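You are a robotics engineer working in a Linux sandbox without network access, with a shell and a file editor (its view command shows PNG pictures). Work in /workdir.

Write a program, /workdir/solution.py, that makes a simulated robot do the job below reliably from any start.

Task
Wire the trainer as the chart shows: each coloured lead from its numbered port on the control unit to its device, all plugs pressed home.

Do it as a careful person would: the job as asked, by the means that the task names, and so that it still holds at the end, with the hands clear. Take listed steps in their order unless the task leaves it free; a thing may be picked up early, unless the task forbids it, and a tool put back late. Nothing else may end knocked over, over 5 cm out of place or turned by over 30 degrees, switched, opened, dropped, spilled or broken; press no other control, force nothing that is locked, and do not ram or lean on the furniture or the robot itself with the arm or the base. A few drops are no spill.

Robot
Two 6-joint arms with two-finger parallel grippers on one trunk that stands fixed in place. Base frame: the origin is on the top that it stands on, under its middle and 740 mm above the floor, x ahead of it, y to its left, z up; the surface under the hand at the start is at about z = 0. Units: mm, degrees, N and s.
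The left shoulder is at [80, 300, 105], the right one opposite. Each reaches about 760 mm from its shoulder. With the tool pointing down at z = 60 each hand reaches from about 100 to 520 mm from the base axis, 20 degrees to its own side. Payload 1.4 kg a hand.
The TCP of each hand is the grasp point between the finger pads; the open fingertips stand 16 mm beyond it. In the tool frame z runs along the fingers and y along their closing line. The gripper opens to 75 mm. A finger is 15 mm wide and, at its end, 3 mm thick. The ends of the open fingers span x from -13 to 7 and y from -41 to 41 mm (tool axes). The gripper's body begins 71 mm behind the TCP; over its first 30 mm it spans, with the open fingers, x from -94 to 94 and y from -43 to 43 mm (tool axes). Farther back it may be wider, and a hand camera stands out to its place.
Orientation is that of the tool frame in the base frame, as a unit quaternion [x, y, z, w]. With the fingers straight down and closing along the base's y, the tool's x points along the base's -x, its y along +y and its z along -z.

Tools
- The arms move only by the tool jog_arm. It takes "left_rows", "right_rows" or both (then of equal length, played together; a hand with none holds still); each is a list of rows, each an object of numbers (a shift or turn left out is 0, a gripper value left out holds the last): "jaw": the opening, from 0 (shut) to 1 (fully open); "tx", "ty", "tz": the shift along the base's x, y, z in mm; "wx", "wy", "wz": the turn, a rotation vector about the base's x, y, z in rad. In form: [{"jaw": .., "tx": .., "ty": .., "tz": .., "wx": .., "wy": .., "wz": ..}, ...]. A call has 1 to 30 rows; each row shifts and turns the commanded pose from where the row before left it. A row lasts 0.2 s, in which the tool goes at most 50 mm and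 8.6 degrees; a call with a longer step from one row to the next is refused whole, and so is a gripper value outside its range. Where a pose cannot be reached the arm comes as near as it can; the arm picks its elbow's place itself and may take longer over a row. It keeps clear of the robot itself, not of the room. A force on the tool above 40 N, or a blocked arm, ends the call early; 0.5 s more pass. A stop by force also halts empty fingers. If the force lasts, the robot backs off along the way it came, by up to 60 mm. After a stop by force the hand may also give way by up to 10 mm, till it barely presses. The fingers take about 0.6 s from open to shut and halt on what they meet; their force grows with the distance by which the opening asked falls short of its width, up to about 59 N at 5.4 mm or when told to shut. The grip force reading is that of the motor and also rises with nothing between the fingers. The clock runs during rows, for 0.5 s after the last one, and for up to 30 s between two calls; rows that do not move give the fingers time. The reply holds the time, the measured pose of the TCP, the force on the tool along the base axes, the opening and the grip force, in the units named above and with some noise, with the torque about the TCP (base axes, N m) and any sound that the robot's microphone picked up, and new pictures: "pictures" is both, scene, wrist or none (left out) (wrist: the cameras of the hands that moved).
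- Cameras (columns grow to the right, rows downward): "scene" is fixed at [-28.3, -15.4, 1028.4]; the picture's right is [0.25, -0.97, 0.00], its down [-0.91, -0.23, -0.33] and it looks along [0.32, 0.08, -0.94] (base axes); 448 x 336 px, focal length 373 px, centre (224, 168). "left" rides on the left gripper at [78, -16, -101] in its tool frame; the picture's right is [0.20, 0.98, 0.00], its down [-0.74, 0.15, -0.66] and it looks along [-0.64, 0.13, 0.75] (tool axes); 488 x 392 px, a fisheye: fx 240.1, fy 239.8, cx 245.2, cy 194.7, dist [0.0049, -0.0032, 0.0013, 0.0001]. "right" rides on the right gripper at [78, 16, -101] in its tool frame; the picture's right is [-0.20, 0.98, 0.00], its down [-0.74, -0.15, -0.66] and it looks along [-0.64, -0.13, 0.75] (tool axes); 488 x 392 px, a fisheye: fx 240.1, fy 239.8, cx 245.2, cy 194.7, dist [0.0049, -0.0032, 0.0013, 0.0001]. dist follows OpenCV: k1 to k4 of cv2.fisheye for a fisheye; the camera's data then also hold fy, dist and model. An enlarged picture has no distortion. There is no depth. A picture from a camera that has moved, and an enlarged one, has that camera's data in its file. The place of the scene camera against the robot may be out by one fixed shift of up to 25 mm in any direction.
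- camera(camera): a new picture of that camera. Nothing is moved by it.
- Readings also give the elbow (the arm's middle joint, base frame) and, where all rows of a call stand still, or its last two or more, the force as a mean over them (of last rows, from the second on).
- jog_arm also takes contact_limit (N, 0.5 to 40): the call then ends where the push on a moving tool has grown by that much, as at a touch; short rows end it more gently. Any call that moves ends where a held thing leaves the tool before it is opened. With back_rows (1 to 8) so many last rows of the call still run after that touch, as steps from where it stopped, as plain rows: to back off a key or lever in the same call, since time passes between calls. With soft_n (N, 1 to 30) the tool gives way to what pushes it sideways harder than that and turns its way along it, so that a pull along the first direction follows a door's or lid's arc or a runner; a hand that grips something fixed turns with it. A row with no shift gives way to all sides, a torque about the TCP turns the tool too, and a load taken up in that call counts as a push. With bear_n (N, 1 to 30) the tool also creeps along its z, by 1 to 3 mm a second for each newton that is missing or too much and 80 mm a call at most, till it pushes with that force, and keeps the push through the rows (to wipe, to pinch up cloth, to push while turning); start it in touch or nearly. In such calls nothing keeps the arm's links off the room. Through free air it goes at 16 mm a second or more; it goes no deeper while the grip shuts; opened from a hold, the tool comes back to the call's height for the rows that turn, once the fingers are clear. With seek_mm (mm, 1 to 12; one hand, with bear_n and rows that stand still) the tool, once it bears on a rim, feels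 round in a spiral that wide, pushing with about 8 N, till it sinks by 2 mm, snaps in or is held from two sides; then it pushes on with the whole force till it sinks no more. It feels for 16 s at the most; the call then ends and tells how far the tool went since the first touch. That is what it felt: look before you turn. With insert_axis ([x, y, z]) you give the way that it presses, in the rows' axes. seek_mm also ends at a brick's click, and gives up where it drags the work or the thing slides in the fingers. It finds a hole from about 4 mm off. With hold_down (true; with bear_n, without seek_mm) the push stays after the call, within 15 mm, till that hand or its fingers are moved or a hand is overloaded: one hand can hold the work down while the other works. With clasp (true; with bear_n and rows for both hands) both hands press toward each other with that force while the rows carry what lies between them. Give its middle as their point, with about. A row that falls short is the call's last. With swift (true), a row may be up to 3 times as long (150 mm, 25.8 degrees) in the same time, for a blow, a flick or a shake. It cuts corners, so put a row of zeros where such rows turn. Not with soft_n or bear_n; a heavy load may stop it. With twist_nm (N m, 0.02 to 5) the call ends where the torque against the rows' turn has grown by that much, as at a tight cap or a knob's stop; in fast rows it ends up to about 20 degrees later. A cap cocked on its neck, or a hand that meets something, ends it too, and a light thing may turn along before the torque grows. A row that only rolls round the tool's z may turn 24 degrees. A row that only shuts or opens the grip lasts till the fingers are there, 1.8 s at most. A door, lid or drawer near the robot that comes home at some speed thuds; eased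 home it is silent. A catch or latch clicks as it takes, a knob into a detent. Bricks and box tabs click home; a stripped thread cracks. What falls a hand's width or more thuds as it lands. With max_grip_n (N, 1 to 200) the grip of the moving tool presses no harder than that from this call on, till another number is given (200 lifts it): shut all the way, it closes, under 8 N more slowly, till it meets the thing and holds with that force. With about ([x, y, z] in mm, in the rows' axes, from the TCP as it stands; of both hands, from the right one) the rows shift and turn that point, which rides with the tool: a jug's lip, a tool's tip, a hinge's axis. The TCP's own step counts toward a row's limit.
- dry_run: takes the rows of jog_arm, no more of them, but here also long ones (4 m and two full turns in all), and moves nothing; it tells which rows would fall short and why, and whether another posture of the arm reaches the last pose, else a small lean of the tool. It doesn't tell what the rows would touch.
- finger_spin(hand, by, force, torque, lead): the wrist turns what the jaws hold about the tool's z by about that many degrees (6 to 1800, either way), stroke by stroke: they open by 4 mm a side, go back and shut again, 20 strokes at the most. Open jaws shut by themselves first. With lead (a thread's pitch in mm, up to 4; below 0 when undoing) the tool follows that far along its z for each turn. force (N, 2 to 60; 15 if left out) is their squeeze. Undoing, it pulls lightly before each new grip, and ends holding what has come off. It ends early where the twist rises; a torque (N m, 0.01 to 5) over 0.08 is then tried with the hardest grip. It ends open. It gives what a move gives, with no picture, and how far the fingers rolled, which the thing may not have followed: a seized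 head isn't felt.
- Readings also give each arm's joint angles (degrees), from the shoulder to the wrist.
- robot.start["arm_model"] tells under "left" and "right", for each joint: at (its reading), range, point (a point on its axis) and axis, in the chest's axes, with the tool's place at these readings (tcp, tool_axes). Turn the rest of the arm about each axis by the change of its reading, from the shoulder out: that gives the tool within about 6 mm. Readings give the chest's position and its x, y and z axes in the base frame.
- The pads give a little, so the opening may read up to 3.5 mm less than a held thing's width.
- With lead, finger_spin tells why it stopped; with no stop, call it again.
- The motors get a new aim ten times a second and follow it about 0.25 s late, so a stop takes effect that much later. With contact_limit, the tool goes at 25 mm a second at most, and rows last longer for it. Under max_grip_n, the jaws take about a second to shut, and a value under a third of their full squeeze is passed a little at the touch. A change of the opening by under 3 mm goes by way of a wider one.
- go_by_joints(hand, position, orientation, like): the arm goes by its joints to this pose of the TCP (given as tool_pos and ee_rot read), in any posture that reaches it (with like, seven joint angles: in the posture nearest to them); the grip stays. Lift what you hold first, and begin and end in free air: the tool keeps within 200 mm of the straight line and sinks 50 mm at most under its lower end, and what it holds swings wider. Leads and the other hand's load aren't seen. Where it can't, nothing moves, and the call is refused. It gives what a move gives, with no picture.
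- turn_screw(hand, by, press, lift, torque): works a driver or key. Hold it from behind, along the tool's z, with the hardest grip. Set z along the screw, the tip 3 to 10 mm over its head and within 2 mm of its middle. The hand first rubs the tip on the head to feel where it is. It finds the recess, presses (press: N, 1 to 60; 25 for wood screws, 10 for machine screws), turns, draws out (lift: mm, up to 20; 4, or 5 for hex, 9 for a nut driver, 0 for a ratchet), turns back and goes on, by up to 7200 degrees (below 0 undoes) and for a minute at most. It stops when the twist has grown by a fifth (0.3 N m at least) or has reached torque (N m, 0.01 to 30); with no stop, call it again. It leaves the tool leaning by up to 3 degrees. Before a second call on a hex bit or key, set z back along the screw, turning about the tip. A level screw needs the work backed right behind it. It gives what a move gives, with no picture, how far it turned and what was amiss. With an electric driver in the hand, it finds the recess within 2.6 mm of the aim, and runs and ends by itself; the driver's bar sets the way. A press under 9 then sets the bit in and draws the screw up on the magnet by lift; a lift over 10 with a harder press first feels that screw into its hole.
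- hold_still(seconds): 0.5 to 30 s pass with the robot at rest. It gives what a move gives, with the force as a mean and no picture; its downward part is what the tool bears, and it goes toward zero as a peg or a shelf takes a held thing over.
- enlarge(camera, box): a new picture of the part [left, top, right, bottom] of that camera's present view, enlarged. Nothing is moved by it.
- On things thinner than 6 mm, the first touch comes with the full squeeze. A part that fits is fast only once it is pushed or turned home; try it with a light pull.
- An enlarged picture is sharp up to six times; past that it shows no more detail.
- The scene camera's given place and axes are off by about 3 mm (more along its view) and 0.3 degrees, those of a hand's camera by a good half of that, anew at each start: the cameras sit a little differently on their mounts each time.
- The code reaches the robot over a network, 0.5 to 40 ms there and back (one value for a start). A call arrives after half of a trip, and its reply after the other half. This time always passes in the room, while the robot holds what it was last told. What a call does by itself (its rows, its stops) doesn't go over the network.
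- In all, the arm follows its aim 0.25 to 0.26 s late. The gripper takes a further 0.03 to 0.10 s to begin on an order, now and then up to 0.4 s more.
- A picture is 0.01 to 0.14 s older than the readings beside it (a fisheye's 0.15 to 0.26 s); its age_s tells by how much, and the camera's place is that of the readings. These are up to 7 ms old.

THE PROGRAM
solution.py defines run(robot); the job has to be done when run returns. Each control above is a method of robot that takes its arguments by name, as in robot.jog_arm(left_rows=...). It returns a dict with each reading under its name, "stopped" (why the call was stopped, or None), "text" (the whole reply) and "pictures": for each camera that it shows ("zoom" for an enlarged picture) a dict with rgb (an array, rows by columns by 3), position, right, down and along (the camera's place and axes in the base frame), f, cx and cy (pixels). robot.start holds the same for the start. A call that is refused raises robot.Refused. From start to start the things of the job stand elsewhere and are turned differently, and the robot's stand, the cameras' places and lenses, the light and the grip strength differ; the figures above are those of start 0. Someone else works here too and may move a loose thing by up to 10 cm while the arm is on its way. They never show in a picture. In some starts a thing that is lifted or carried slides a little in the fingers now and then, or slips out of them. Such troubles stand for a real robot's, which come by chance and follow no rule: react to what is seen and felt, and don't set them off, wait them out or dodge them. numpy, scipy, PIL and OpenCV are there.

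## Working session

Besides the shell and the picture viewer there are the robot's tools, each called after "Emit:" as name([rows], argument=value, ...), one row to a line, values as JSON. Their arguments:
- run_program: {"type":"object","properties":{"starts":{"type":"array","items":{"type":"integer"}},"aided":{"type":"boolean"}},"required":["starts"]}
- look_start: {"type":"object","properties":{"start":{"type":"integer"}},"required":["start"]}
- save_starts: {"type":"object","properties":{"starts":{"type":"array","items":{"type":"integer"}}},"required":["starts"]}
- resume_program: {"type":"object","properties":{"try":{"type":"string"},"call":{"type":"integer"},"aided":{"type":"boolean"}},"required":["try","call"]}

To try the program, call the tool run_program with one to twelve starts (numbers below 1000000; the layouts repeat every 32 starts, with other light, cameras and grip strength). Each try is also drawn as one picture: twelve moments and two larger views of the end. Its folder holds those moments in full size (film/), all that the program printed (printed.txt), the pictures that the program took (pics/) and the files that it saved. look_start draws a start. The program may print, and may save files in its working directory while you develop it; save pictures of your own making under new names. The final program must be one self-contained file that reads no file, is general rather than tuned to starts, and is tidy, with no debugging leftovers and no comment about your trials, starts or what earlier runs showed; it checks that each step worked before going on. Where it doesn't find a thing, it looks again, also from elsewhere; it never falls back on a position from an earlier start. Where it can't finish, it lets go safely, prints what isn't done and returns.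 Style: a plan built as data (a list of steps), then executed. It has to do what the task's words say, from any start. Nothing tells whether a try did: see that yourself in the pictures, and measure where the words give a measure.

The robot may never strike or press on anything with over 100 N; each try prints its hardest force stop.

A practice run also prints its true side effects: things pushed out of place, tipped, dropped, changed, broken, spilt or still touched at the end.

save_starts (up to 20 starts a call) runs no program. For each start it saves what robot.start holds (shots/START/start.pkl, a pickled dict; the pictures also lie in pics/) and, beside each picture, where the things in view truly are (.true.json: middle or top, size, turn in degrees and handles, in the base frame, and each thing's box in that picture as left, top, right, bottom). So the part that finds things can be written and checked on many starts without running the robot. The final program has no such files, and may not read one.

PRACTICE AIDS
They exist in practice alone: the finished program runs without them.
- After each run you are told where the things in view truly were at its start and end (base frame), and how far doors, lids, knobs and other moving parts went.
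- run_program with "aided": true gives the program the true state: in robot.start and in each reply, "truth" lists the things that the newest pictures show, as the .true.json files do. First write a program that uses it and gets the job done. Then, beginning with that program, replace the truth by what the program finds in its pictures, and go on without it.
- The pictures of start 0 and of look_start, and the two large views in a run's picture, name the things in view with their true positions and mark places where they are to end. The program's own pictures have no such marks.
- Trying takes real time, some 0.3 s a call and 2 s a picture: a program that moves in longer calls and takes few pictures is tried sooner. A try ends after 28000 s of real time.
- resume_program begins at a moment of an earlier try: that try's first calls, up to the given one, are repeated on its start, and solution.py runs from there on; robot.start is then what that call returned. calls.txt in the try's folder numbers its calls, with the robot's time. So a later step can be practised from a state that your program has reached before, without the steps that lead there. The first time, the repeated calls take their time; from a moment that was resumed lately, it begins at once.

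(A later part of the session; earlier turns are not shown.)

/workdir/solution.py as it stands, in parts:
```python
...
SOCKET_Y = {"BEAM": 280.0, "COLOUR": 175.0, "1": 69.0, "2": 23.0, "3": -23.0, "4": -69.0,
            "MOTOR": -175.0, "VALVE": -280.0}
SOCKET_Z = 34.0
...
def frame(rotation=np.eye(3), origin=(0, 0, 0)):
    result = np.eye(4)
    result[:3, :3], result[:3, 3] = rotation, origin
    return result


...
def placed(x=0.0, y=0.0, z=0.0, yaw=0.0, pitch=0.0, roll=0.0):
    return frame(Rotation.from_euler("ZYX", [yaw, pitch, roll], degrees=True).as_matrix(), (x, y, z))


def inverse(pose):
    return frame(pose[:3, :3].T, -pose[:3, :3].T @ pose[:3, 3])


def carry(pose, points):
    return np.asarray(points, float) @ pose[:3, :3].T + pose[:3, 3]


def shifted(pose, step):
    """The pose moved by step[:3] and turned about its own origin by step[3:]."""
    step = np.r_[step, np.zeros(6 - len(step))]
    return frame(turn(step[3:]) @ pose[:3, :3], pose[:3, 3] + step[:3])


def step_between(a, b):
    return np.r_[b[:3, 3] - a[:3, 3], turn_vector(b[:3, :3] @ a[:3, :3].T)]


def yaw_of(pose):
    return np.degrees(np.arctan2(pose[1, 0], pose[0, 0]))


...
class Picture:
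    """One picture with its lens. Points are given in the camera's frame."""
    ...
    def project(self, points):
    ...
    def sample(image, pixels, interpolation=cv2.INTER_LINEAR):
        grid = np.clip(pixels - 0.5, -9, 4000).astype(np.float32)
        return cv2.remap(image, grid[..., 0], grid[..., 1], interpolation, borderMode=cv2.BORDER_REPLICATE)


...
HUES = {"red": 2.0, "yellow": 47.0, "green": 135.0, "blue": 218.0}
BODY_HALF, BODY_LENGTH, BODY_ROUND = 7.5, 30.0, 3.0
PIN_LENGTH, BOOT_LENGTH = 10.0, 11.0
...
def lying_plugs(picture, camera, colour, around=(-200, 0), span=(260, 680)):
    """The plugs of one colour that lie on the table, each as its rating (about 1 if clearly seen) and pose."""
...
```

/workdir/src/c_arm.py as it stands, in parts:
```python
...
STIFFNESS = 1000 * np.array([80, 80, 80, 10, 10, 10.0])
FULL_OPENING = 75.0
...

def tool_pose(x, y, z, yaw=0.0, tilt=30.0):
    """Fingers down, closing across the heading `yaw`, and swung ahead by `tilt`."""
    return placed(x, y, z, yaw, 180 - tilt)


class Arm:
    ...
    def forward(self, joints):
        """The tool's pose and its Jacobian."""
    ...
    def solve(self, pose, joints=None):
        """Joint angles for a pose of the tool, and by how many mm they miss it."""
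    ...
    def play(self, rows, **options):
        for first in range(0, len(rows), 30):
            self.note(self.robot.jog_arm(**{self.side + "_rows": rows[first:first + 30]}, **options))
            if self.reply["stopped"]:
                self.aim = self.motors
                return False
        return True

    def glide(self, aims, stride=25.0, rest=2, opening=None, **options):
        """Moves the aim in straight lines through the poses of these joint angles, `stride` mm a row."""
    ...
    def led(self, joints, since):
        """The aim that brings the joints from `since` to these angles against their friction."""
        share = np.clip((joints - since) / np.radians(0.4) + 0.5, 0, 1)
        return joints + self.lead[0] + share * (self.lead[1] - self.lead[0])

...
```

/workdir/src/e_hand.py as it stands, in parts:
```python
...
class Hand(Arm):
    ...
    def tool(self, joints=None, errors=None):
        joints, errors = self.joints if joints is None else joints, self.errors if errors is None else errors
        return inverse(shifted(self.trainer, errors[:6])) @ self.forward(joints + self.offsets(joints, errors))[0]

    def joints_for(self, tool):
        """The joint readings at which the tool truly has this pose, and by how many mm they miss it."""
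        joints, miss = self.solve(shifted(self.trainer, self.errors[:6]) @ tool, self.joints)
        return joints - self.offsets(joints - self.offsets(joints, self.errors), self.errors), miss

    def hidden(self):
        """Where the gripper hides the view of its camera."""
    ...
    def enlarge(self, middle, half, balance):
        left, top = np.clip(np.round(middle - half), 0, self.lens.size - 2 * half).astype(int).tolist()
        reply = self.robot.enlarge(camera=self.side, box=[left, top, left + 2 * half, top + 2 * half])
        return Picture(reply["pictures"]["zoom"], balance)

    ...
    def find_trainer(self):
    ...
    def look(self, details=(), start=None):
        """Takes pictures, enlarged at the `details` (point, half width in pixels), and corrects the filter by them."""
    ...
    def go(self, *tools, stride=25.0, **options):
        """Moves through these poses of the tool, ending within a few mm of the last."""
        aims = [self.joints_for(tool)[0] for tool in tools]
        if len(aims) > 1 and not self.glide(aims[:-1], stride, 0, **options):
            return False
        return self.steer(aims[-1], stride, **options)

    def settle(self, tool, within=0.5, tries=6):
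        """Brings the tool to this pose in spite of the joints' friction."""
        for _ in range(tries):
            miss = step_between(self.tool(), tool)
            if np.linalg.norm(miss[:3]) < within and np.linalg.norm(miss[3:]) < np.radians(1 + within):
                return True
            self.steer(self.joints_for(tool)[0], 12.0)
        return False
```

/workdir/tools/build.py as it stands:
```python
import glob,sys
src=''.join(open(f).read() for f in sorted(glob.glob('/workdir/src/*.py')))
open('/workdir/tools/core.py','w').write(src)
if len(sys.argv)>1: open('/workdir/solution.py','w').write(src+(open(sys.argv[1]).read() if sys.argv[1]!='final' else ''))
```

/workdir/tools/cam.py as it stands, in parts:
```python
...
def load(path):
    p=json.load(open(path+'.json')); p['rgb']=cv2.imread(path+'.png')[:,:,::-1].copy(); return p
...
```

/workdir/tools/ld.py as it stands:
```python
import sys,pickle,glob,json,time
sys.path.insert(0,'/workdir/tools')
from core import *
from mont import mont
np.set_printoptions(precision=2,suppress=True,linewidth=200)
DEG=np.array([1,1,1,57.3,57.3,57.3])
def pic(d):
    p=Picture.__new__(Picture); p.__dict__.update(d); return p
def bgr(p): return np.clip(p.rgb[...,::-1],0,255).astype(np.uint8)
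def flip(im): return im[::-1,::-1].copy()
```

View /workdir/start0/pics/000_scene.png

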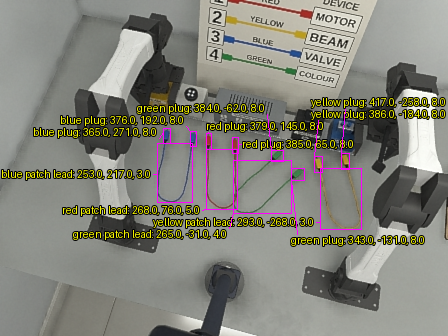

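```bash
cd /workdir && cat tools/lay.py | head -60; cat tools/mont.py; cat tools/t_det.py; ls shots/0 shots/0/pics; cat shots/0/pics/*scene.true.json | head -c 2500; ls runs; ls runs/023_start0; nproc; free -g
```

```text
import json,numpy as np,cv2
from mont import mont
ims=[]
for s in range(32):
    t=json.load(open(f'/workdir/shots/{s}/pics/000_scene.true.json'))['things']
    im=cv2.imread(f'/workdir/shots/{s}/pics/000_scene.png')
    ims.append(im[70:260,90:420])
cv2.imwrite('/workdir/view/lay0.png',mont(ims[:16],4,1.3,list(range(16))))
cv2.imwrite('/workdir/view/lay1.png',mont(ims[16:],4,1.3,list(range(16,32))))
import sys, cv2, numpy as np
def mont(ims, cols, scale=1.0, labels=None):
    ims=[cv2.resize(i,None,fx=scale,fy=scale,interpolation=cv2.INTER_CUBIC if scale>1 else cv2.INTER_AREA) for i in ims]
    h=max(i.shape[0] for i in ims); w=max(i.shape[1] for i in ims)
    rows=(len(ims)+cols-1)//cols
    o=np.zeros((rows*h,cols*w,3),np.uint8)
    for k,i in enumerate(ims):
        if i.ndim==2: i=cv2.cvtColor(i,cv2.COLOR_GRAY2BGR)
        r,c=divmod(k,cols); o[r*h:r*h+i.shape[0],c*w:c*w+i.shape[1]]=i
        if labels: cv2.putText(o,str(labels[k]),(c*w+4,r*h+16),0,0.5,(0,0,255),1,cv2.LINE_AA)
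    return o
if __name__=='__main__':
    out,cols,scale=sys.argv[1],int(sys.argv[2]),float(sys.argv[3])
    fs=sys.argv[4:]
    cv2.imwrite(out,mont([cv2.imread(f) for f in fs],cols,scale,[f.split('/')[-1][:-4] if 'shots' not in f else f.split('/')[1] for f in fs]))
import sys,pickle,glob,json,time
sys.path.insert(0,'/workdir/tools')
from core import *
from mont import mont
ims=[]
for s in (1,6,9,15,18,27):
    for h,rep,cam,hid,tr,er in pickle.load(open(f'/workdir/runs/011_start{s}/sv.pkl','rb')):
        p=Picture(rep['pictures'][h]); im=cv2.resize(np.clip(p.rgb[...,::-1],0,255).astype(np.uint8),None,fx=2,fy=2,interpolation=cv2.INTER_CUBIC)
        o=[];t=time.time()
        for c in HUES:
            for r,T in lying_plugs(p,cam,c,0):
                o.append(f"{c[0]}{r:.2f}({T[0,3]:.0f},{T[1,3]:.0f},{yaw_of(T):.0f})")
                px=p.project(carry(inverse(cam)@T,np.vstack([outline(inverse(cam)@T,BODY)[0]])))
                cv2.polylines(im,[(px*2*16).astype(np.int32)],True,(255,255,255),1,cv2.LINE_AA,4)
                a=p.project(carry(inverse(cam)@T,[[15,0,0],[35,0,0]]))*2; cv2.line(im,tuple(a[0].astype(int)),tuple(a[1].astype(int)),(255,0,255),1)
        print(s,h[0],' '.join(o),round(time.time()-t,1)); ims.append(im[::-1,::-1].copy())
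cv2.imwrite('/workdir/view/det.png',mont(ims[:4],2,0.9))
shots/0:
pics
start.pkl

shots/0/pics:
000_left.json
000_left.png
000_left.true.json
000_right.json
000_right.png
000_right.true.json
000_scene.json
000_scene.png
000_scene.true.json
{"time_s": 0.0, "things": [{"name": "red patch lead", "centre": [268.0, 76.0, 5.0], "corners": [[201.0, 87.0, 5.0], [210.0, 29.0, 8.0], [363.0, 60.0, 8.0], [357.0, 139.0, 8.0]], "top_z": 9.0, "box": [206, 149, 237, 209]}, {"name": "red plug", "centre": [379.0, 145.0, 8.0], "size": [15.0, 15.0, 50.0], "yaw": -76.0, "tilt": 90, "foot_top_z": [0.0, 15.0], "box": [206, 133, 211, 149]}, {"name": "red plug", "centre": [385.0, 65.0, 8.0], "size": [15.0, 15.0, 50.0], "yaw": -76.0, "tilt": 90, "foot_top_z": [0.0, 15.0], "box": [232, 137, 238, 153]}, {"name": "yellow patch lead", "centre": [293.0, -268.0, 3.0], "corners": [[225.0, -267.0, 2.0], [239.0, -322.0, 2.0], [396.0, -267.0, 8.0], [366.0, -193.0, 8.0]], "top_z": 8.0, "box": [320, 168, 361, 229]}, {"name": "yellow plug", "centre": [386.0, -184.0, 8.0], "size": [15.0, 15.0, 50.0], "yaw": -67.0, "tilt": 90, "foot_top_z": [0.0, 15.0], "box": [314, 156, 322, 172]}, {"name": "yellow plug", "centre": [417.0, -258.0, 8.0], "size": [15.0, 15.0, 50.0], "yaw": -66.0, "tilt": 90, "foot_top_z": [0.0, 15.0], "box": [341, 153, 349, 169]}, {"name": "blue patch lead", "centre": [253.0, 217.0, 3.0], "corners": [[181.0, 235.0, 2.0], [184.0, 183.0, 2.0], [353.0, 189.0, 8.0], [343.0, 268.0, 8.0]], "top_z": 8.0, "box": [157, 143, 192, 202]}, {"name": "blue plug", "centre": [365.0, 271.0, 8.0], "size": [15.0, 15.0, 50.0], "yaw": -83.0, "tilt": 90, "foot_top_z": [0.0, 15.0], "box": [163, 128, 170, 143]}, {"name": "blue plug", "centre": [376.0, 192.0, 8.0], "size": [15.0, 15.0, 50.0], "yaw": -83.0, "tilt": 90, "foot_top_z":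 [0.0, 15.0], "box": [190, 131, 196, 146]}, {"name": "green patch lead", "centre": [265.0, -31.0, 4.0], "corners": [[194.0, -7.0, 2.0], [324.0, -117.0, 8.0], [365.0, -50.0, 8.0], [221.0, 29.0, 5.0]], "top_z": 8.0, "box": [233, 160, 291, 213]}, {"name": "green plug", "centre": [384.0, -62.0, 8.0], "size": [15.0, 15.0, 50.0], "yaw": -123.0, "tilt": 90, "foot_top_z": [0.0, 15.0], "box": [271, 150, 283, 161]}, {"name": "green plug", "centre": [343.0, -131.0, 8.0], "size": [15.0, 15.0, 50.0], "yaw": -126.0, "tilt": 90, "foot_top_z": [0.0, 15.0], "box": [291, 168, 304, 180]}, {"name": "yellow block", "centre": [405.0, -465.0, 13.0], "size": [25.0, 25.0, 25.0], "yaw": -69.0, "tilt": 0, "foot_top_z": [0.0, 25.0]}, {"name": "red block", "centre": [305.0, -475.0, 13.0], "size": [25.0, 25.0, 25.0], "yaw": -99.0, "tilt": 0, "foot_top_z": [0.0, 25.0]}, {"name": "upper arm link", "centre": [392.0, -627.0, 162.0], "moves": "turns002_start1
004_start0
005_start0
006_start0
006_start5
007_start0
007_start5
007_start9
008_start0
009_start0
010_start0
011_start1
011_start15
011_start18
011_start27
011_start6
011_start9
012_start0
013_start0
014_start0
015_start0
016_start0
017_start0
018_start0
019_start0
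020_start0
021_start0
022_start0
023_start0
024_start0
calls.txt
film
film.png
pics
printed.txt
solution.py
2
               total        used        free      shared  buff/cache   available
Mem:               3           0           3           0           0           3
Swap:              0           0           0
```

```bash
cd /workdir && python3 -c "
import json
t=json.load(open('shots/0/pics/000_scene.true.json'))['things']
for x in t: print(x['name'],x.get('centre'),x.get('size'),x.get('yaw'))
"; cat tools/t_p.py tools/t_r.py | head -60; ls view | head -80
```

```text
red patch lead [268.0, 76.0, 5.0] None None
red plug [379.0, 145.0, 8.0] [15.0, 15.0, 50.0] -76.0
red plug [385.0, 65.0, 8.0] [15.0, 15.0, 50.0] -76.0
yellow patch lead [293.0, -268.0, 3.0] None None
yellow plug [386.0, -184.0, 8.0] [15.0, 15.0, 50.0] -67.0
yellow plug [417.0, -258.0, 8.0] [15.0, 15.0, 50.0] -66.0
blue patch lead [253.0, 217.0, 3.0] None None
blue plug [365.0, 271.0, 8.0] [15.0, 15.0, 50.0] -83.0
blue plug [376.0, 192.0, 8.0] [15.0, 15.0, 50.0] -83.0
green patch lead [265.0, -31.0, 4.0] None None
green plug [384.0, -62.0, 8.0] [15.0, 15.0, 50.0] -123.0
green plug [343.0, -131.0, 8.0] [15.0, 15.0, 50.0] -126.0
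yellow block [405.0, -465.0, 13.0] [25.0, 25.0, 25.0] -69.0
red block [305.0, -475.0, 13.0] [25.0, 25.0, 25.0] -99.0
upper arm link [392.0, -627.0, 162.0] None None
arm turret [392.0, -627.0, 61.0] None None
from ld import *
D,_,_=pickle.load(open('/workdir/runs/013_start0/g.pkl','rb'))
ims=[]
def draw(p,pose,held):
    im=cv2.resize(bgr(p),None,fx=2,fy=2,interpolation=cv2.INTER_CUBIC)
    for x in p.project(carry(pose,plug_edges(pose,held)[0])): cv2.circle(im,tuple((x*2*16-8).astype(int)),20,(255,255,0),-1,cv2.LINE_AA,4)
    c=(p.project(pose[:3,3])*2).astype(int)
    return flip(im)[200:900,200:800]
for n,z,w,tool,mount,op in D[:-1]:
    p=pic(z); held=op<20
    exp=inverse(mount)@placed(0.7,0,13.9,0,-150) if held else inverse(tool@mount)@placed(-67,99,7.5,12)
    t=time.time();pose,sh=fit_plug(p,exp,[4,2,4,2,8,2] if held else [3,3,3,3,3,5],held)
    W=tool@mount@pose; H=mount@pose
    print(n,round(sh,2),'world',W[:3,3],Rotation.from_matrix(W[:3,:3]).as_euler('ZYX',degrees=True),'hand',H[:3,3],turn_vector(placed(0,0,0,0,-150)[:3,:3].T@H[:3,:3])*57.3,round(time.time()-t,2))
    ims.append(draw(p,pose,held))
cv2.imwrite('/workdir/view/g.png',mont([ims[k] for k in (0,1,2,3,5,6)],3,1))
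from ld import *
class R: start=pickle.load(open('/workdir/shots/0/start.pkl','rb'))
a=Arm(R,'left')
print('insertion, left arm, base y:')
for X in (444,494):
    for y in (400,300,200,100,50,0,-50,-100,-150,-200,-250):
        q,m=a.solve(tool_pose(X-28,y,45,0,35)); pose,J=a.forward(q); d=J.T@np.r_[22,0,0,0,-22*11,0]/STIFFNESS
        print(X,y,np.degrees(q).round(),round(m,1),np.degrees(d).round())
for yaw in (-90,-60,-30,0,30,60,90,120):
    print('yaw',yaw)
    for x in (200,260,320,380,440):
        s=''
        for y in range(500,-320,-25):
            q,m=a.solve(tool_pose(x,y,19,yaw,35)); mg=np.degrees(np.minimum(q-a.limits[:,0],a.limits[:,1]-q)); 
            s+='#' if m<.1 and mg.min()>8 and mg[2]>25 else ('+' if m<.1 else '.')
        print(x,s)
print('    '+''.join('|' if y%100==0 else ' ' for y in range(500,-320,-25)),'500..-300')
a.png
b.png
ba.pkl
det.png
dq.pkl
g.png
lay0.png
lay1.png
left.png
right.png
s0.png
trainer.pkl
```

View /workdir/view/lay0.png

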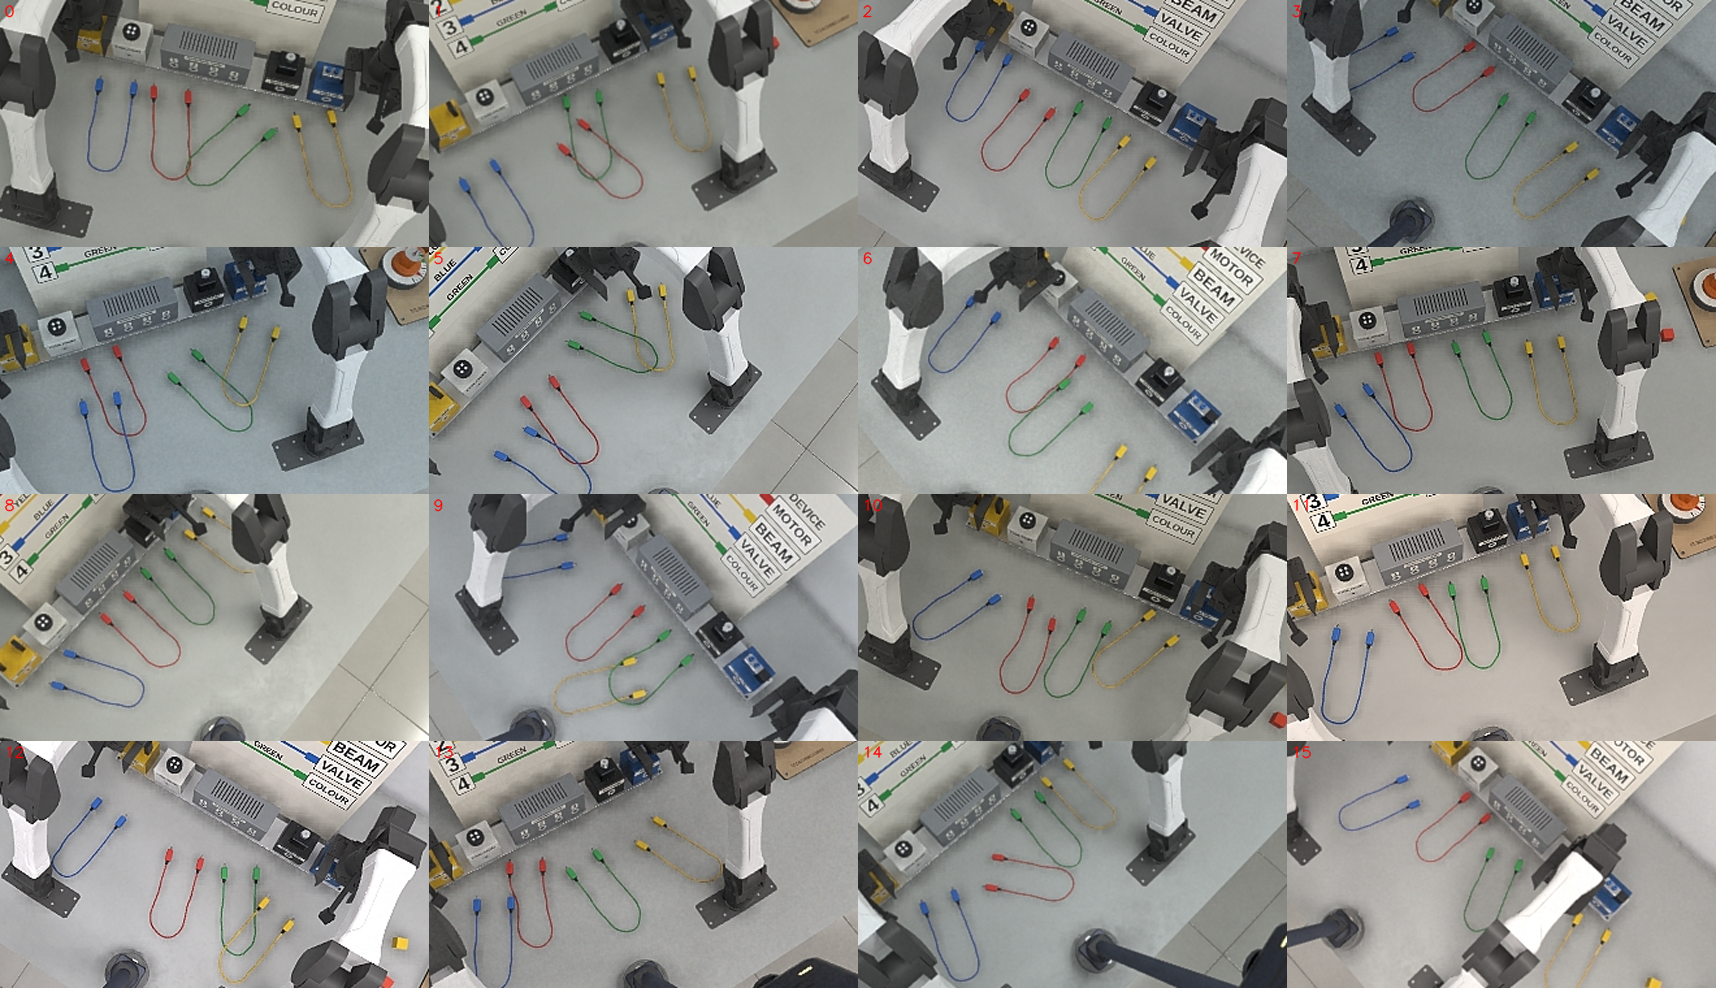

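View /workdir/view/det.png

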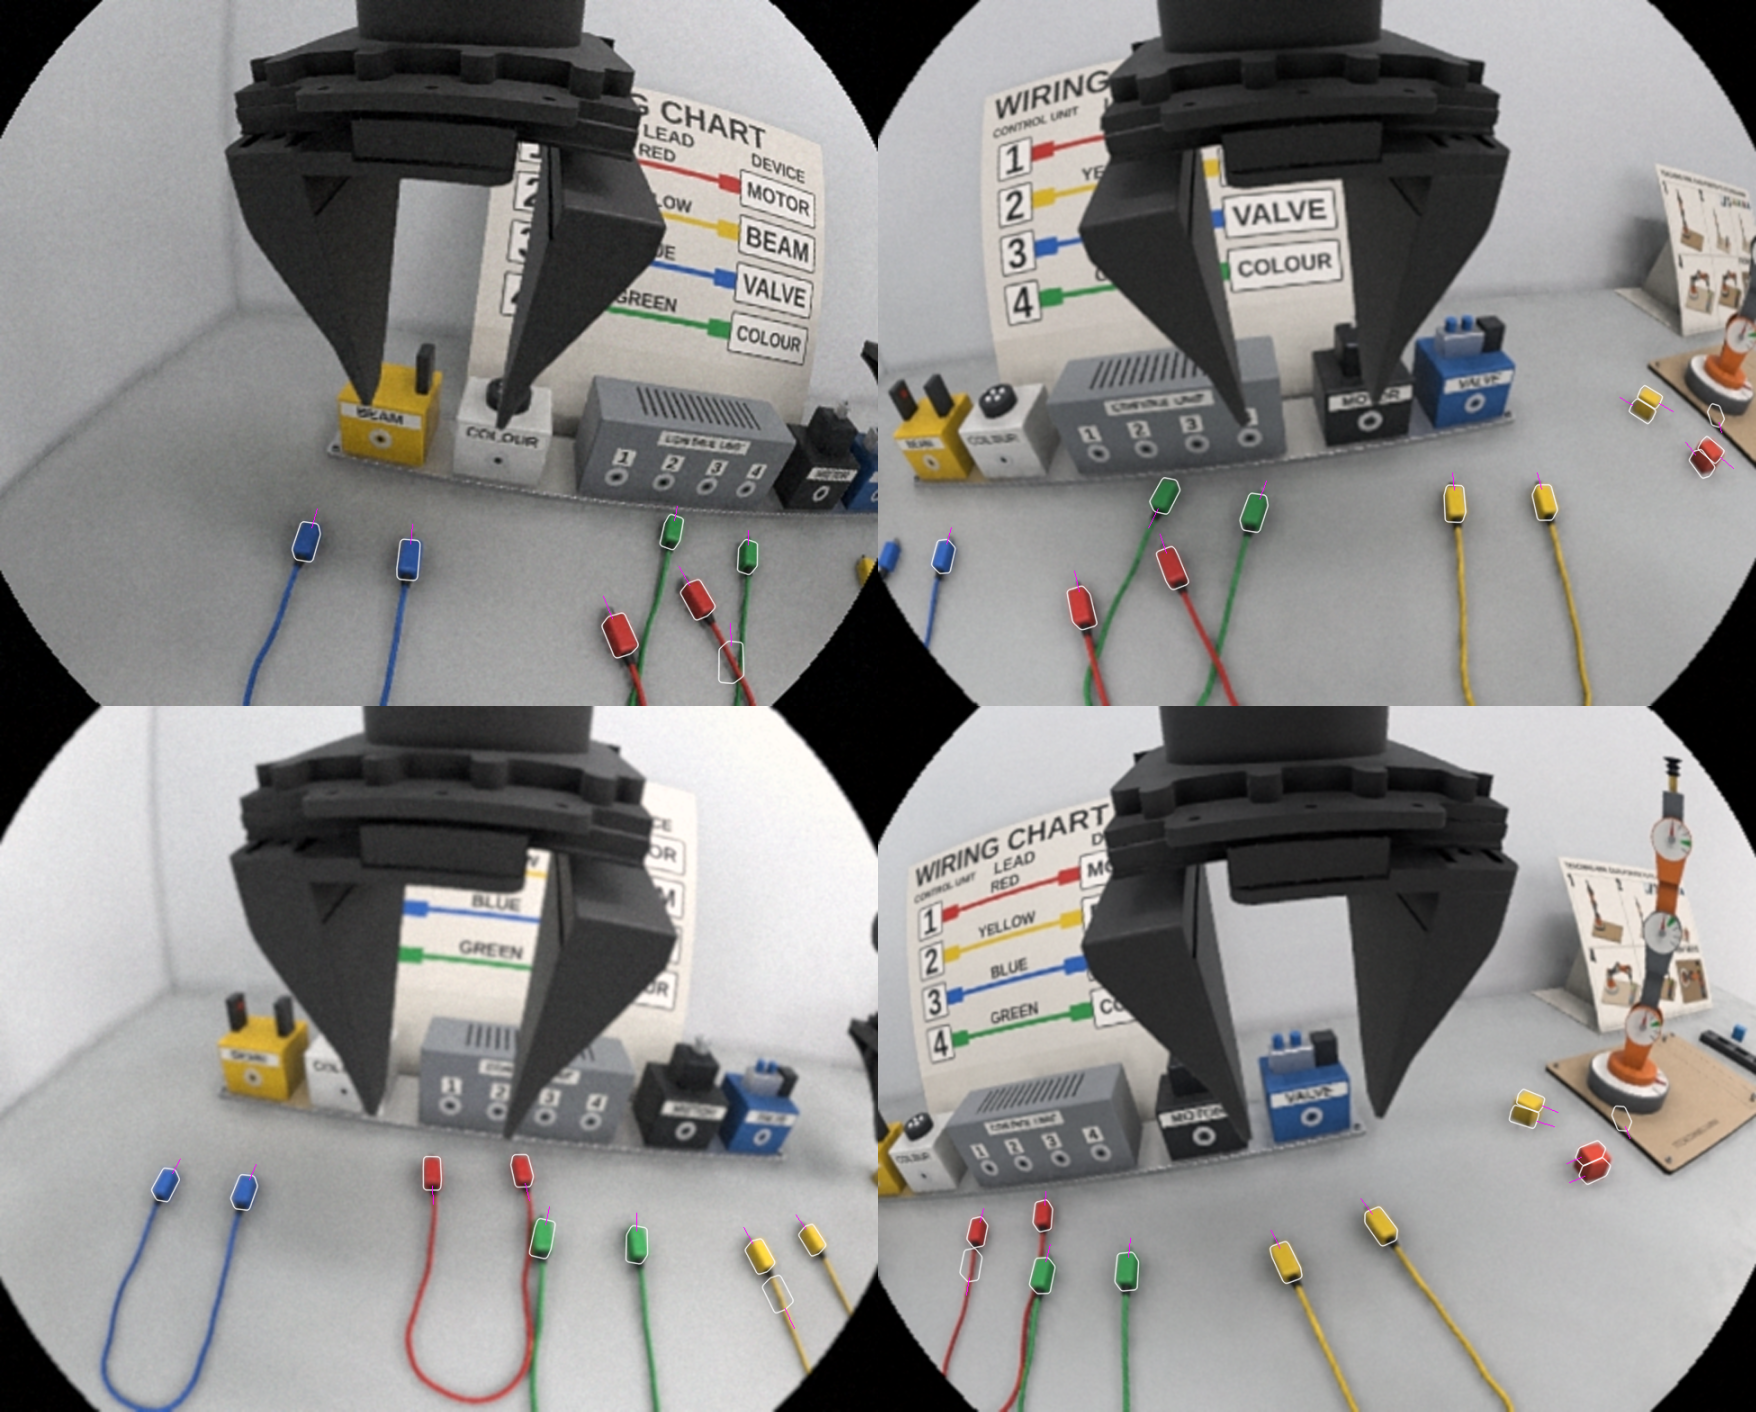

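```bash
cd /workdir && python3 - <<'E'
import re
s=open('src/e_hand.py').read()
s=s[:s.index('\n    def settle')]
s=re.sub(r'        self\.debug = .*\n','',s)
open('src/e_hand.py','w').write(s)
s=open('src/c_arm.py').read()
s=s.replace('def tool_pose(x, y, z, yaw=0.0, tilt=30.0)','def tool_pose(x, y, z, yaw, tilt)')
open('src/c_arm.py','w').write(s)
E
cat > src/f_work.py <<'E'


# ---------------------------------------------------------------- handling plugs

VIEWPOINTS = [(240, 290, 230, -25, 12), (270, 150, 220, 0, 20), (220, 150, 250, 0, 0), (300, 330, 220, 5, 10)]
TIP = np.array([BODY_LENGTH / 2 + PIN_LENGTH, 0, 0])
HOME_DEPTH = 7.7
WORK_TILT, WORK_OPENING = 35.0, 28.0
HOVER, CARRY_Z, CARRY_X = 36.0, 62.0, -75.0


class Trouble(Exception):
    """A step has not worked. The message tells what was seen or felt."""


def grip(tilt=WORK_TILT, yaw=0.0):
    """The tool's pose in the frame of the plug that it holds."""
    return tool_pose(-13 * tilt / WORK_TILT, 0, 12, yaw, tilt)


def in_socket(socket, depth=HOME_DEPTH):
    """The pose of a plug whose pin is this deep in a socket."""
    return placed(depth - TIP[0], SOCKET_Y[socket], SOCKET_Z)


def raised(pose, height):
    return shifted(pose, [0, 0, height])


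def apart(a, b):
    return np.linalg.norm(a[:2, 3] - b[:2, 3])


class Worker(Hand):
    """A hand that finds, takes, lays down and plugs in plugs."""

    held = None

    def view_from(self, viewpoint):
        x, y, z, yaw, tilt = viewpoint
        side = 1 if self.side == "left" else -1
        self.glide([self.solve(tool_pose(x, side * y, z, side * yaw, tilt))[0]], 35.0, 2, WORK_OPENING)

    def move(self, *tools, **options):
        if not self.go(*tools, **options):
            raise Trouble(f"the {self.side} arm was stopped: {self.reply['stopped']}")

    def set_jaws(self, opening):
        self.play([{"jaw": opening / FULL_OPENING}, {"tx": 0.0}])

    def detail(self, pose):
        """The box that shows a plug well enlarged."""
        return pose[:3, 3], int(np.clip(8000 / np.linalg.norm((inverse(self.tool() @ self.mount) @ pose)[:3, 3]), 42, 70))

    def make_out(self, picture, colour, guess):
        """The pose of the plug that lies near `guess` in an enlarged picture, or None."""
        camera = self.tool() @ self.mount
        found = [pose for rating, pose in lying_plugs(picture, camera, colour, guess[:2, 3], (80, 80)) if rating > 0.7]
        if not found:
            return None
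        pose = min(found, key=lambda pose: apart(pose, guess))
        seen, share = fit_plug(picture, inverse(camera) @ pose, [3, 3, 1.5, 1.5, 2, 6], False)
        pose = camera @ seen
        return placed(*pose[:2, 3], max(pose[2, 3], BODY_HALF), yaw_of(pose)) if share > 0.4 else None

    def see_held(self):
        """Measures how the plug sits in the fingers, and gives its pose."""
        if self.opening < 10:
            self.held = None
            raise Trouble("the plug is no longer in the fingers")
        self.look([((self.tool() @ self.held)[:3, 3], 42)])
        seen, share = fit_plug(self.details[0], inverse(self.mount) @ self.held, [3, 1.5, 3, 1.5, 6, 1.5], True)
        if share < 0.55:
            raise Trouble("the plug cannot be made out in the fingers")
        self.held = self.mount @ seen
        return self.tool() @ self.held

    def bring(self, *plugs, **options):
        """Moves the held plug through these poses."""
        self.move(*[plug @ inverse(self.held) for plug in plugs], **options)

    def take(self, colour, plug, hold):
        for _ in range(3):
            self.move(raised(plug @ hold, HOVER), stride=35.0, opening=WORK_OPENING)
            self.look([self.detail(plug)])
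            expected, plug = plug, self.make_out(self.details[0], colour, plug)
            if plug is None:
                raise Trouble(f"the {colour} plug is not where it was seen")
            miss = step_between(self.tool(), raised(plug @ hold, HOVER))
            if np.linalg.norm(miss[:2]) < 9 and abs(miss[5]) < np.radians(10):
                break
        else:
            raise Trouble(f"the hand does not get over the {colour} plug")
        self.move(plug @ hold, stride=10.0)
        self.set_jaws(0)
        if not 12.5 < self.opening < 15.3:
            width = self.opening
            self.set_jaws(WORK_OPENING)
            raise Trouble(f"the fingers shut on {width:.1f} mm, which is not a plug alone")
        self.held = inverse(self.tool()) @ plug
        self.held = frame(inverse(hold)[:3, :3], self.held[:3, 3] * [1, 0, 1])
        back = plug @ placed(-15, 0, 15)
        self.bring(raised(plug, 6), back, placed(min(back[0, 3], CARRY_X), back[1, 3], CARRY_Z, yaw_of(plug)), stride=14.0)
        self.see_held()

    def let_go(self):
        self.glide([self.joints], 12.0, 0)
        self.set_jaws(WORK_OPENING)
        self.held = None
        self.move(raised(self.tool() @ placed(z=-12), 8), raised(self.tool() @ placed(z=-30), 25), stride=14.0)

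    def lay(self, spot):
        self.bring(raised(spot, CARRY_Z - BODY_HALF))
        self.bring(raised(spot, 25))
        self.see_held()
        self.bring(raised(spot, 2), stride=10.0)
        self.let_go()

    def leaning(self, joints, force):
        """The aim at which the arm, held at these joint angles, pushes the plug ahead with this force."""
        pose, slope = self.forward(joints)
        plug = pose @ self.held
        push = force * plug[:3, 0]
        return joints + slope.T @ np.r_[push, np.cross(carry(plug, TIP) - pose[:3, 3], push)] / STIFFNESS

    def tip_at(self, socket):
        """How deep the held plug's tip is in a socket, and how far off its middle."""
        tip = carry(self.see_held(), TIP) - (0, SOCKET_Y[socket], SOCKET_Z)
        return tip[0], tip[1:]

    def plug_in(self, socket):
        self.bring(placed(CARRY_X, SOCKET_Y[socket], CARRY_Z))
        self.bring(in_socket(socket, -28))
        self.see_held()
        for _ in range(8):
            self.bring(in_socket(socket, -14), stride=10.0)
            self.bring(in_socket(socket, -2), stride=6.0)
            depth, off = self.tip_at(socket)
            if np.linalg.norm(off) > 1.8:
                continue
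            joints = self.joints_for(in_socket(socket, 3) @ inverse(self.held))[0]
            self.glide([self.led(joints, self.joints)], 3.0, 1)
            self.glide([self.leaning(self.aim, 4)], 6.0, 2)
            depth, off = self.tip_at(socket)
            if depth > 1.0 and np.linalg.norm(off) < 1.3:
                break
        else:
            raise Trouble(f"the pin does not find socket {socket}")
        for force in (22, 27, 32):
            joints = self.joints_for(self.tool() @ self.held @ placed(HOME_DEPTH - depth) @ inverse(self.held))[0]
            pushing = self.leaning(joints, force)
            self.glide([pushing] * 4 + [joints], 35.0, 1)
            depth, off = self.tip_at(socket)
            if depth > HOME_DEPTH - 0.9:
                return self.let_go()
        raise Trouble(f"the plug does not go home in socket {socket}")
E
cat > tools/dev.py <<'E'

# ---- development wrapper
import pickle, time, traceback
np.set_printoptions(precision=1,suppress=True,linewidth=200)
DEG=np.array([1,1,1,57.3,57.3,57.3])
LOG=open('log.txt','w'); T0=time.time(); NPIC=[0]
def log(*a): print(*a,file=LOG,flush=True)
def ypr(W): return Rotation.from_matrix(W[:3,:3]).as_euler('ZYX',degrees=True)
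def ps(W): return None if W is None else f"({W[0,3]:.1f},{W[1,3]:.1f},{W[2,3]:.1f}|{yaw_of(W):.0f})"
class Rec:
    def __init__(s,r): s.r=r; s.start=r.start; s.Refused=r.Refused; s.n=0; s.t=0; s.last=r.start
    def __getattr__(s,n):
        def f(**kw):
            r=getattr(s.r,n)(**kw); s.n+=1; s.t=r.get('time_s',s.t); NPIC[0]+=len(r.get('pictures') or {}); s.last=r
            if r.get('stopped'): log('   STOP',s.n,r['stopped'][:150])
            h=[l for l in r['text'].split('\n') if 'heard' in l]
            if h: log('   ',s.n,h)
            return r
        return f
def scene(robot,trainer):
    p=Picture(robot.start['pictures']['scene'])
    px=p.project(carry(inverse(p.reading)@trainer,[[x,y,0] for x in (-330,40) for y in (-380,380)]))
    lo,hi=np.maximum(px.min(0),0),np.minimum(px.max(0),p.size)
    z=Picture(robot.enlarge(camera='scene',box=[int(lo[0]),int(lo[1]),int(hi[0]),int(hi[1])])['pictures']['zoom'])
    y,x=np.meshgrid(np.arange(420,-420,-1.5),np.arange(60,-380,-1.5))
    return z.sample(z.rgb,z.project(carry(inverse(z.reading)@trainer,np.stack([x,y,0*x],-1)))).clip(0,255).astype(np.uint8)[...,::-1].copy()
SHOTS=[]
def snap(robot,trainer,label):
    im=scene(robot,trainer); cv2.putText(im,label,(4,14),0,0.45,(0,0,255),1,cv2.LINE_AA); SHOTS.append(im)
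    rows=SHOTS+[0*im]*(-len(SHOTS)%3)
    cv2.imwrite('steps.png',np.vstack([np.hstack(rows[k:k+3]) for k in range(0,len(rows),3)]))
_fp=fit_plug
def fit_plug(picture,expected,spread,held,*a,**k):
    r=_fp(picture,expected,spread,held,*a,**k); fit_plug.share=r[1]; return r
_ff=fit_face
def fit_face(*a,**k):
    r=_ff(*a,**k); fit_face.last=(r[2],round(r[3],2)); return r
def wrap(cls,name,after):
    f=getattr(cls,name)
    def g(self,*a,**k):
        r=f(self,*a,**k); after(self,r,*a,**k); return r
    setattr(cls,name,g)
wrap(Worker,'see_held',lambda s,W:log('    held',s.robot.n,'tip',carry(W,TIP),'ypr',ypr(W),'in hand',s.held[:3,3],f'{ypr(placed(0,0,0,0,145)@s.held)[1]:.1f} sh {fit_plug.share:.2f} w {s.opening}',fit_face.last))
wrap(Worker,'make_out',lambda s,W,p,c,g:log('    out',s.robot.n,s.side[0],c,ps(g),'->',ps(W),f'{getattr(fit_plug,"share",0):.2f}',fit_face.last))
wrap(Worker,'set_jaws',lambda s,r,o:log('    jaws',s.robot.n,o,s.opening,ps(s.tool()),s.force))
E
cat > tools/x.py <<'E'
def survey(hands):
    out={c:[] for c in HUES}
    for h in hands:
        h.view_from(VIEWPOINTS[0]); ok=h.look(); cam=h.tool()@h.mount; whole=h.pictures[0]
        pickle.dump((vars(whole),cam,h.hidden()),open(f'sv_{h.robot.n}.pkl','wb'))
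        for c in HUES:
            for r,T in lying_plugs(whole,cam,c,(-200,0),(260,500)):
                log('   cand',h.side[0],c,round(r,2),ps(T))
                if r>.55 and T[0,3]<-15 and all(apart(T,P)>15 for P in out[c]) and len(out[c])<2:
                    P=h.make_out(h.enlarge(whole.project(carry(inverse(cam),T[:3,3])),42,whole.balance),c,T)
                    if P is not None and all(apart(P,Q)>12 for Q in out[c]): out[c].append(P)
    return out
def run(robot):
    robot=Rec(robot); hands=[Worker(robot,s) for s in ('left','right')]; L,R=hands
    for h in hands: h.view_from(VIEWPOINTS[1]); log('find',h.find_trainer(),ps(h.trainer))
    script=[('red',0,R,'MOTOR'),('red',0,L,'1'),('green',-1,R,(-130,40)),('green',-1,L,'COLOUR'),('green',0,R,'4'),('blue',0,L,(-100,-110)),('blue',-1,L,'3'),('yellow',-1,R,(-90,45)),('yellow',0,R,'2'),('blue',0,R,'VALVE'),('yellow',0,L,'BEAM')]
    lab='start'
    for c,k,h,to in script+[(None,)*4]:
        pl=survey(hands); snap(robot,L.trainer,lab); lab=f'{c} {to}'
        log('MOVE',c,k,to,'call',robot.n,'sim',robot.t,'real',round(time.time()-T0),'pics',NPIC[0],{c:[ps(p) for p in v] for c,v in pl.items()})
        if c is None: break
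        try:
            P=sorted(pl[c],key=lambda p:p[1,3])[k]
            h.take(c,P,grip())
            h.plug_in(to) if isinstance(to,str) else h.lay(placed(*to,7.5))
        except Exception as e:
            log('TROUBLE',traceback.format_exc()[-300:]); print('trouble',c,to,e)
            if h.held is not None: h.let_go()
E
cat tools/dev.py tools/x.py > /tmp/x.py && python3 tools/build.py /tmp/x.py && python3 -c "import ast;ast.parse(open('solution.py').read())"
```

```text
(no output)
```

Emit:
run_program(starts=[0])

```text
start 0: the program ran to its end; ended at 502 s after 630 calls; force stops 0; side effects: none; picture: runs/025_start0/film.png
truly, at the start (base frame, mm): red patch lead middle [268.0, 76.0, 5.0]; red plug middle [379.0, 145.0, 8.0], turned -76.0 degrees; red plug middle [385.0, 65.0, 8.0], turned -76.0 degrees; yellow patch lead middle [293.0, -268.0, 3.0]; yellow plug middle [386.0, -184.0, 8.0], turned -67.0 degrees; yellow plug middle [417.0, -258.0, 8.0], turned -66.0 degrees; blue patch lead middle [253.0, 217.0, 3.0]; blue plug middle [365.0, 271.0, 8.0], turned -83.0 degrees; blue plug middle [376.0, 192.0, 8.0], turned -83.0 degrees; green patch lead middle [265.0, -31.0, 4.0]; green plug middle [384.0, -62.0, 8.0], turned -123.0 degrees; green plug middle [343.0, -131.0, 8.0], turned -126.0 degrees; yellow block middle [405.0, -465.0, 13.0], turned -69.0 degrees; red block middle [305.0, -475.0, 13.0], turned -99.0 degrees; upper arm link middle [392.0, -627.0, 162.0], turned to 0.0 degrees (shut 0.0, open 90.0); arm turret middle [392.0, -627.0, 61.0], turned to -0.0 degrees (shut -30.0, open 90.0)
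truly, at the end (base frame, mm): red patch lead middle [363.0, 216.0, 16.0]; red plug middle [425.0, 117.0, 34.0], turned -96.0 degrees; red plug middle [422.0, 145.0, 8.0], turned -135.0 degrees; yellow patch lead middle [313.0, 146.0, 12.0]; yellow plug middle [406.0, 275.0, 8.0], turned -50.0 degrees; yellow plug middle [430.0, 68.0, 34.0], turned -90.0 degrees; blue patch lead middle [331.0, -106.0, 17.0]; blue plug middle [430.0, 22.0, 34.0], turned -90.0 degrees; blue plug middle [430.0, -235.0, 34.0], turned -91.0 degrees; green patch lead middle [318.0, 93.0, 9.0]; green plug middle [388.0, 155.0, 8.0], turned -156.0 degrees; green plug middle [430.0, -24.0, 34.0], turned -90.0 degrees; red block middle [305.0, -475.0, 13.0], turned -99.0 degrees; yellow block middle [405.0, -465.0, 13.0], turned -69.0 degrees; forearm link middle [393.0, -628.0, 267.0], turned to -0.0 degrees (shut 0.0, open 90.0); upper arm link middle [392.0, -627.0, 162.0], turned to 0.0 degrees (shut 0.0, open 90.0)
truly, parts that move: upper arm link turns from 0 (shut) to 90 (open) degrees: 0 at the start, 0 to 0 on the way, 0 at the end; arm turret turns from -30 (shut) to 90 (open) degrees: -0 at the start, -0 to -0 on the way, -0 at the end; forearm link turns from 0 (shut) to 90 (open) degrees: -0 at the start, -0 to -0 on the way, -0 at the end
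trouble green COLOUR the green plug is not where it was seen
trouble yellow BEAM the pin does not find socket BEAM
```

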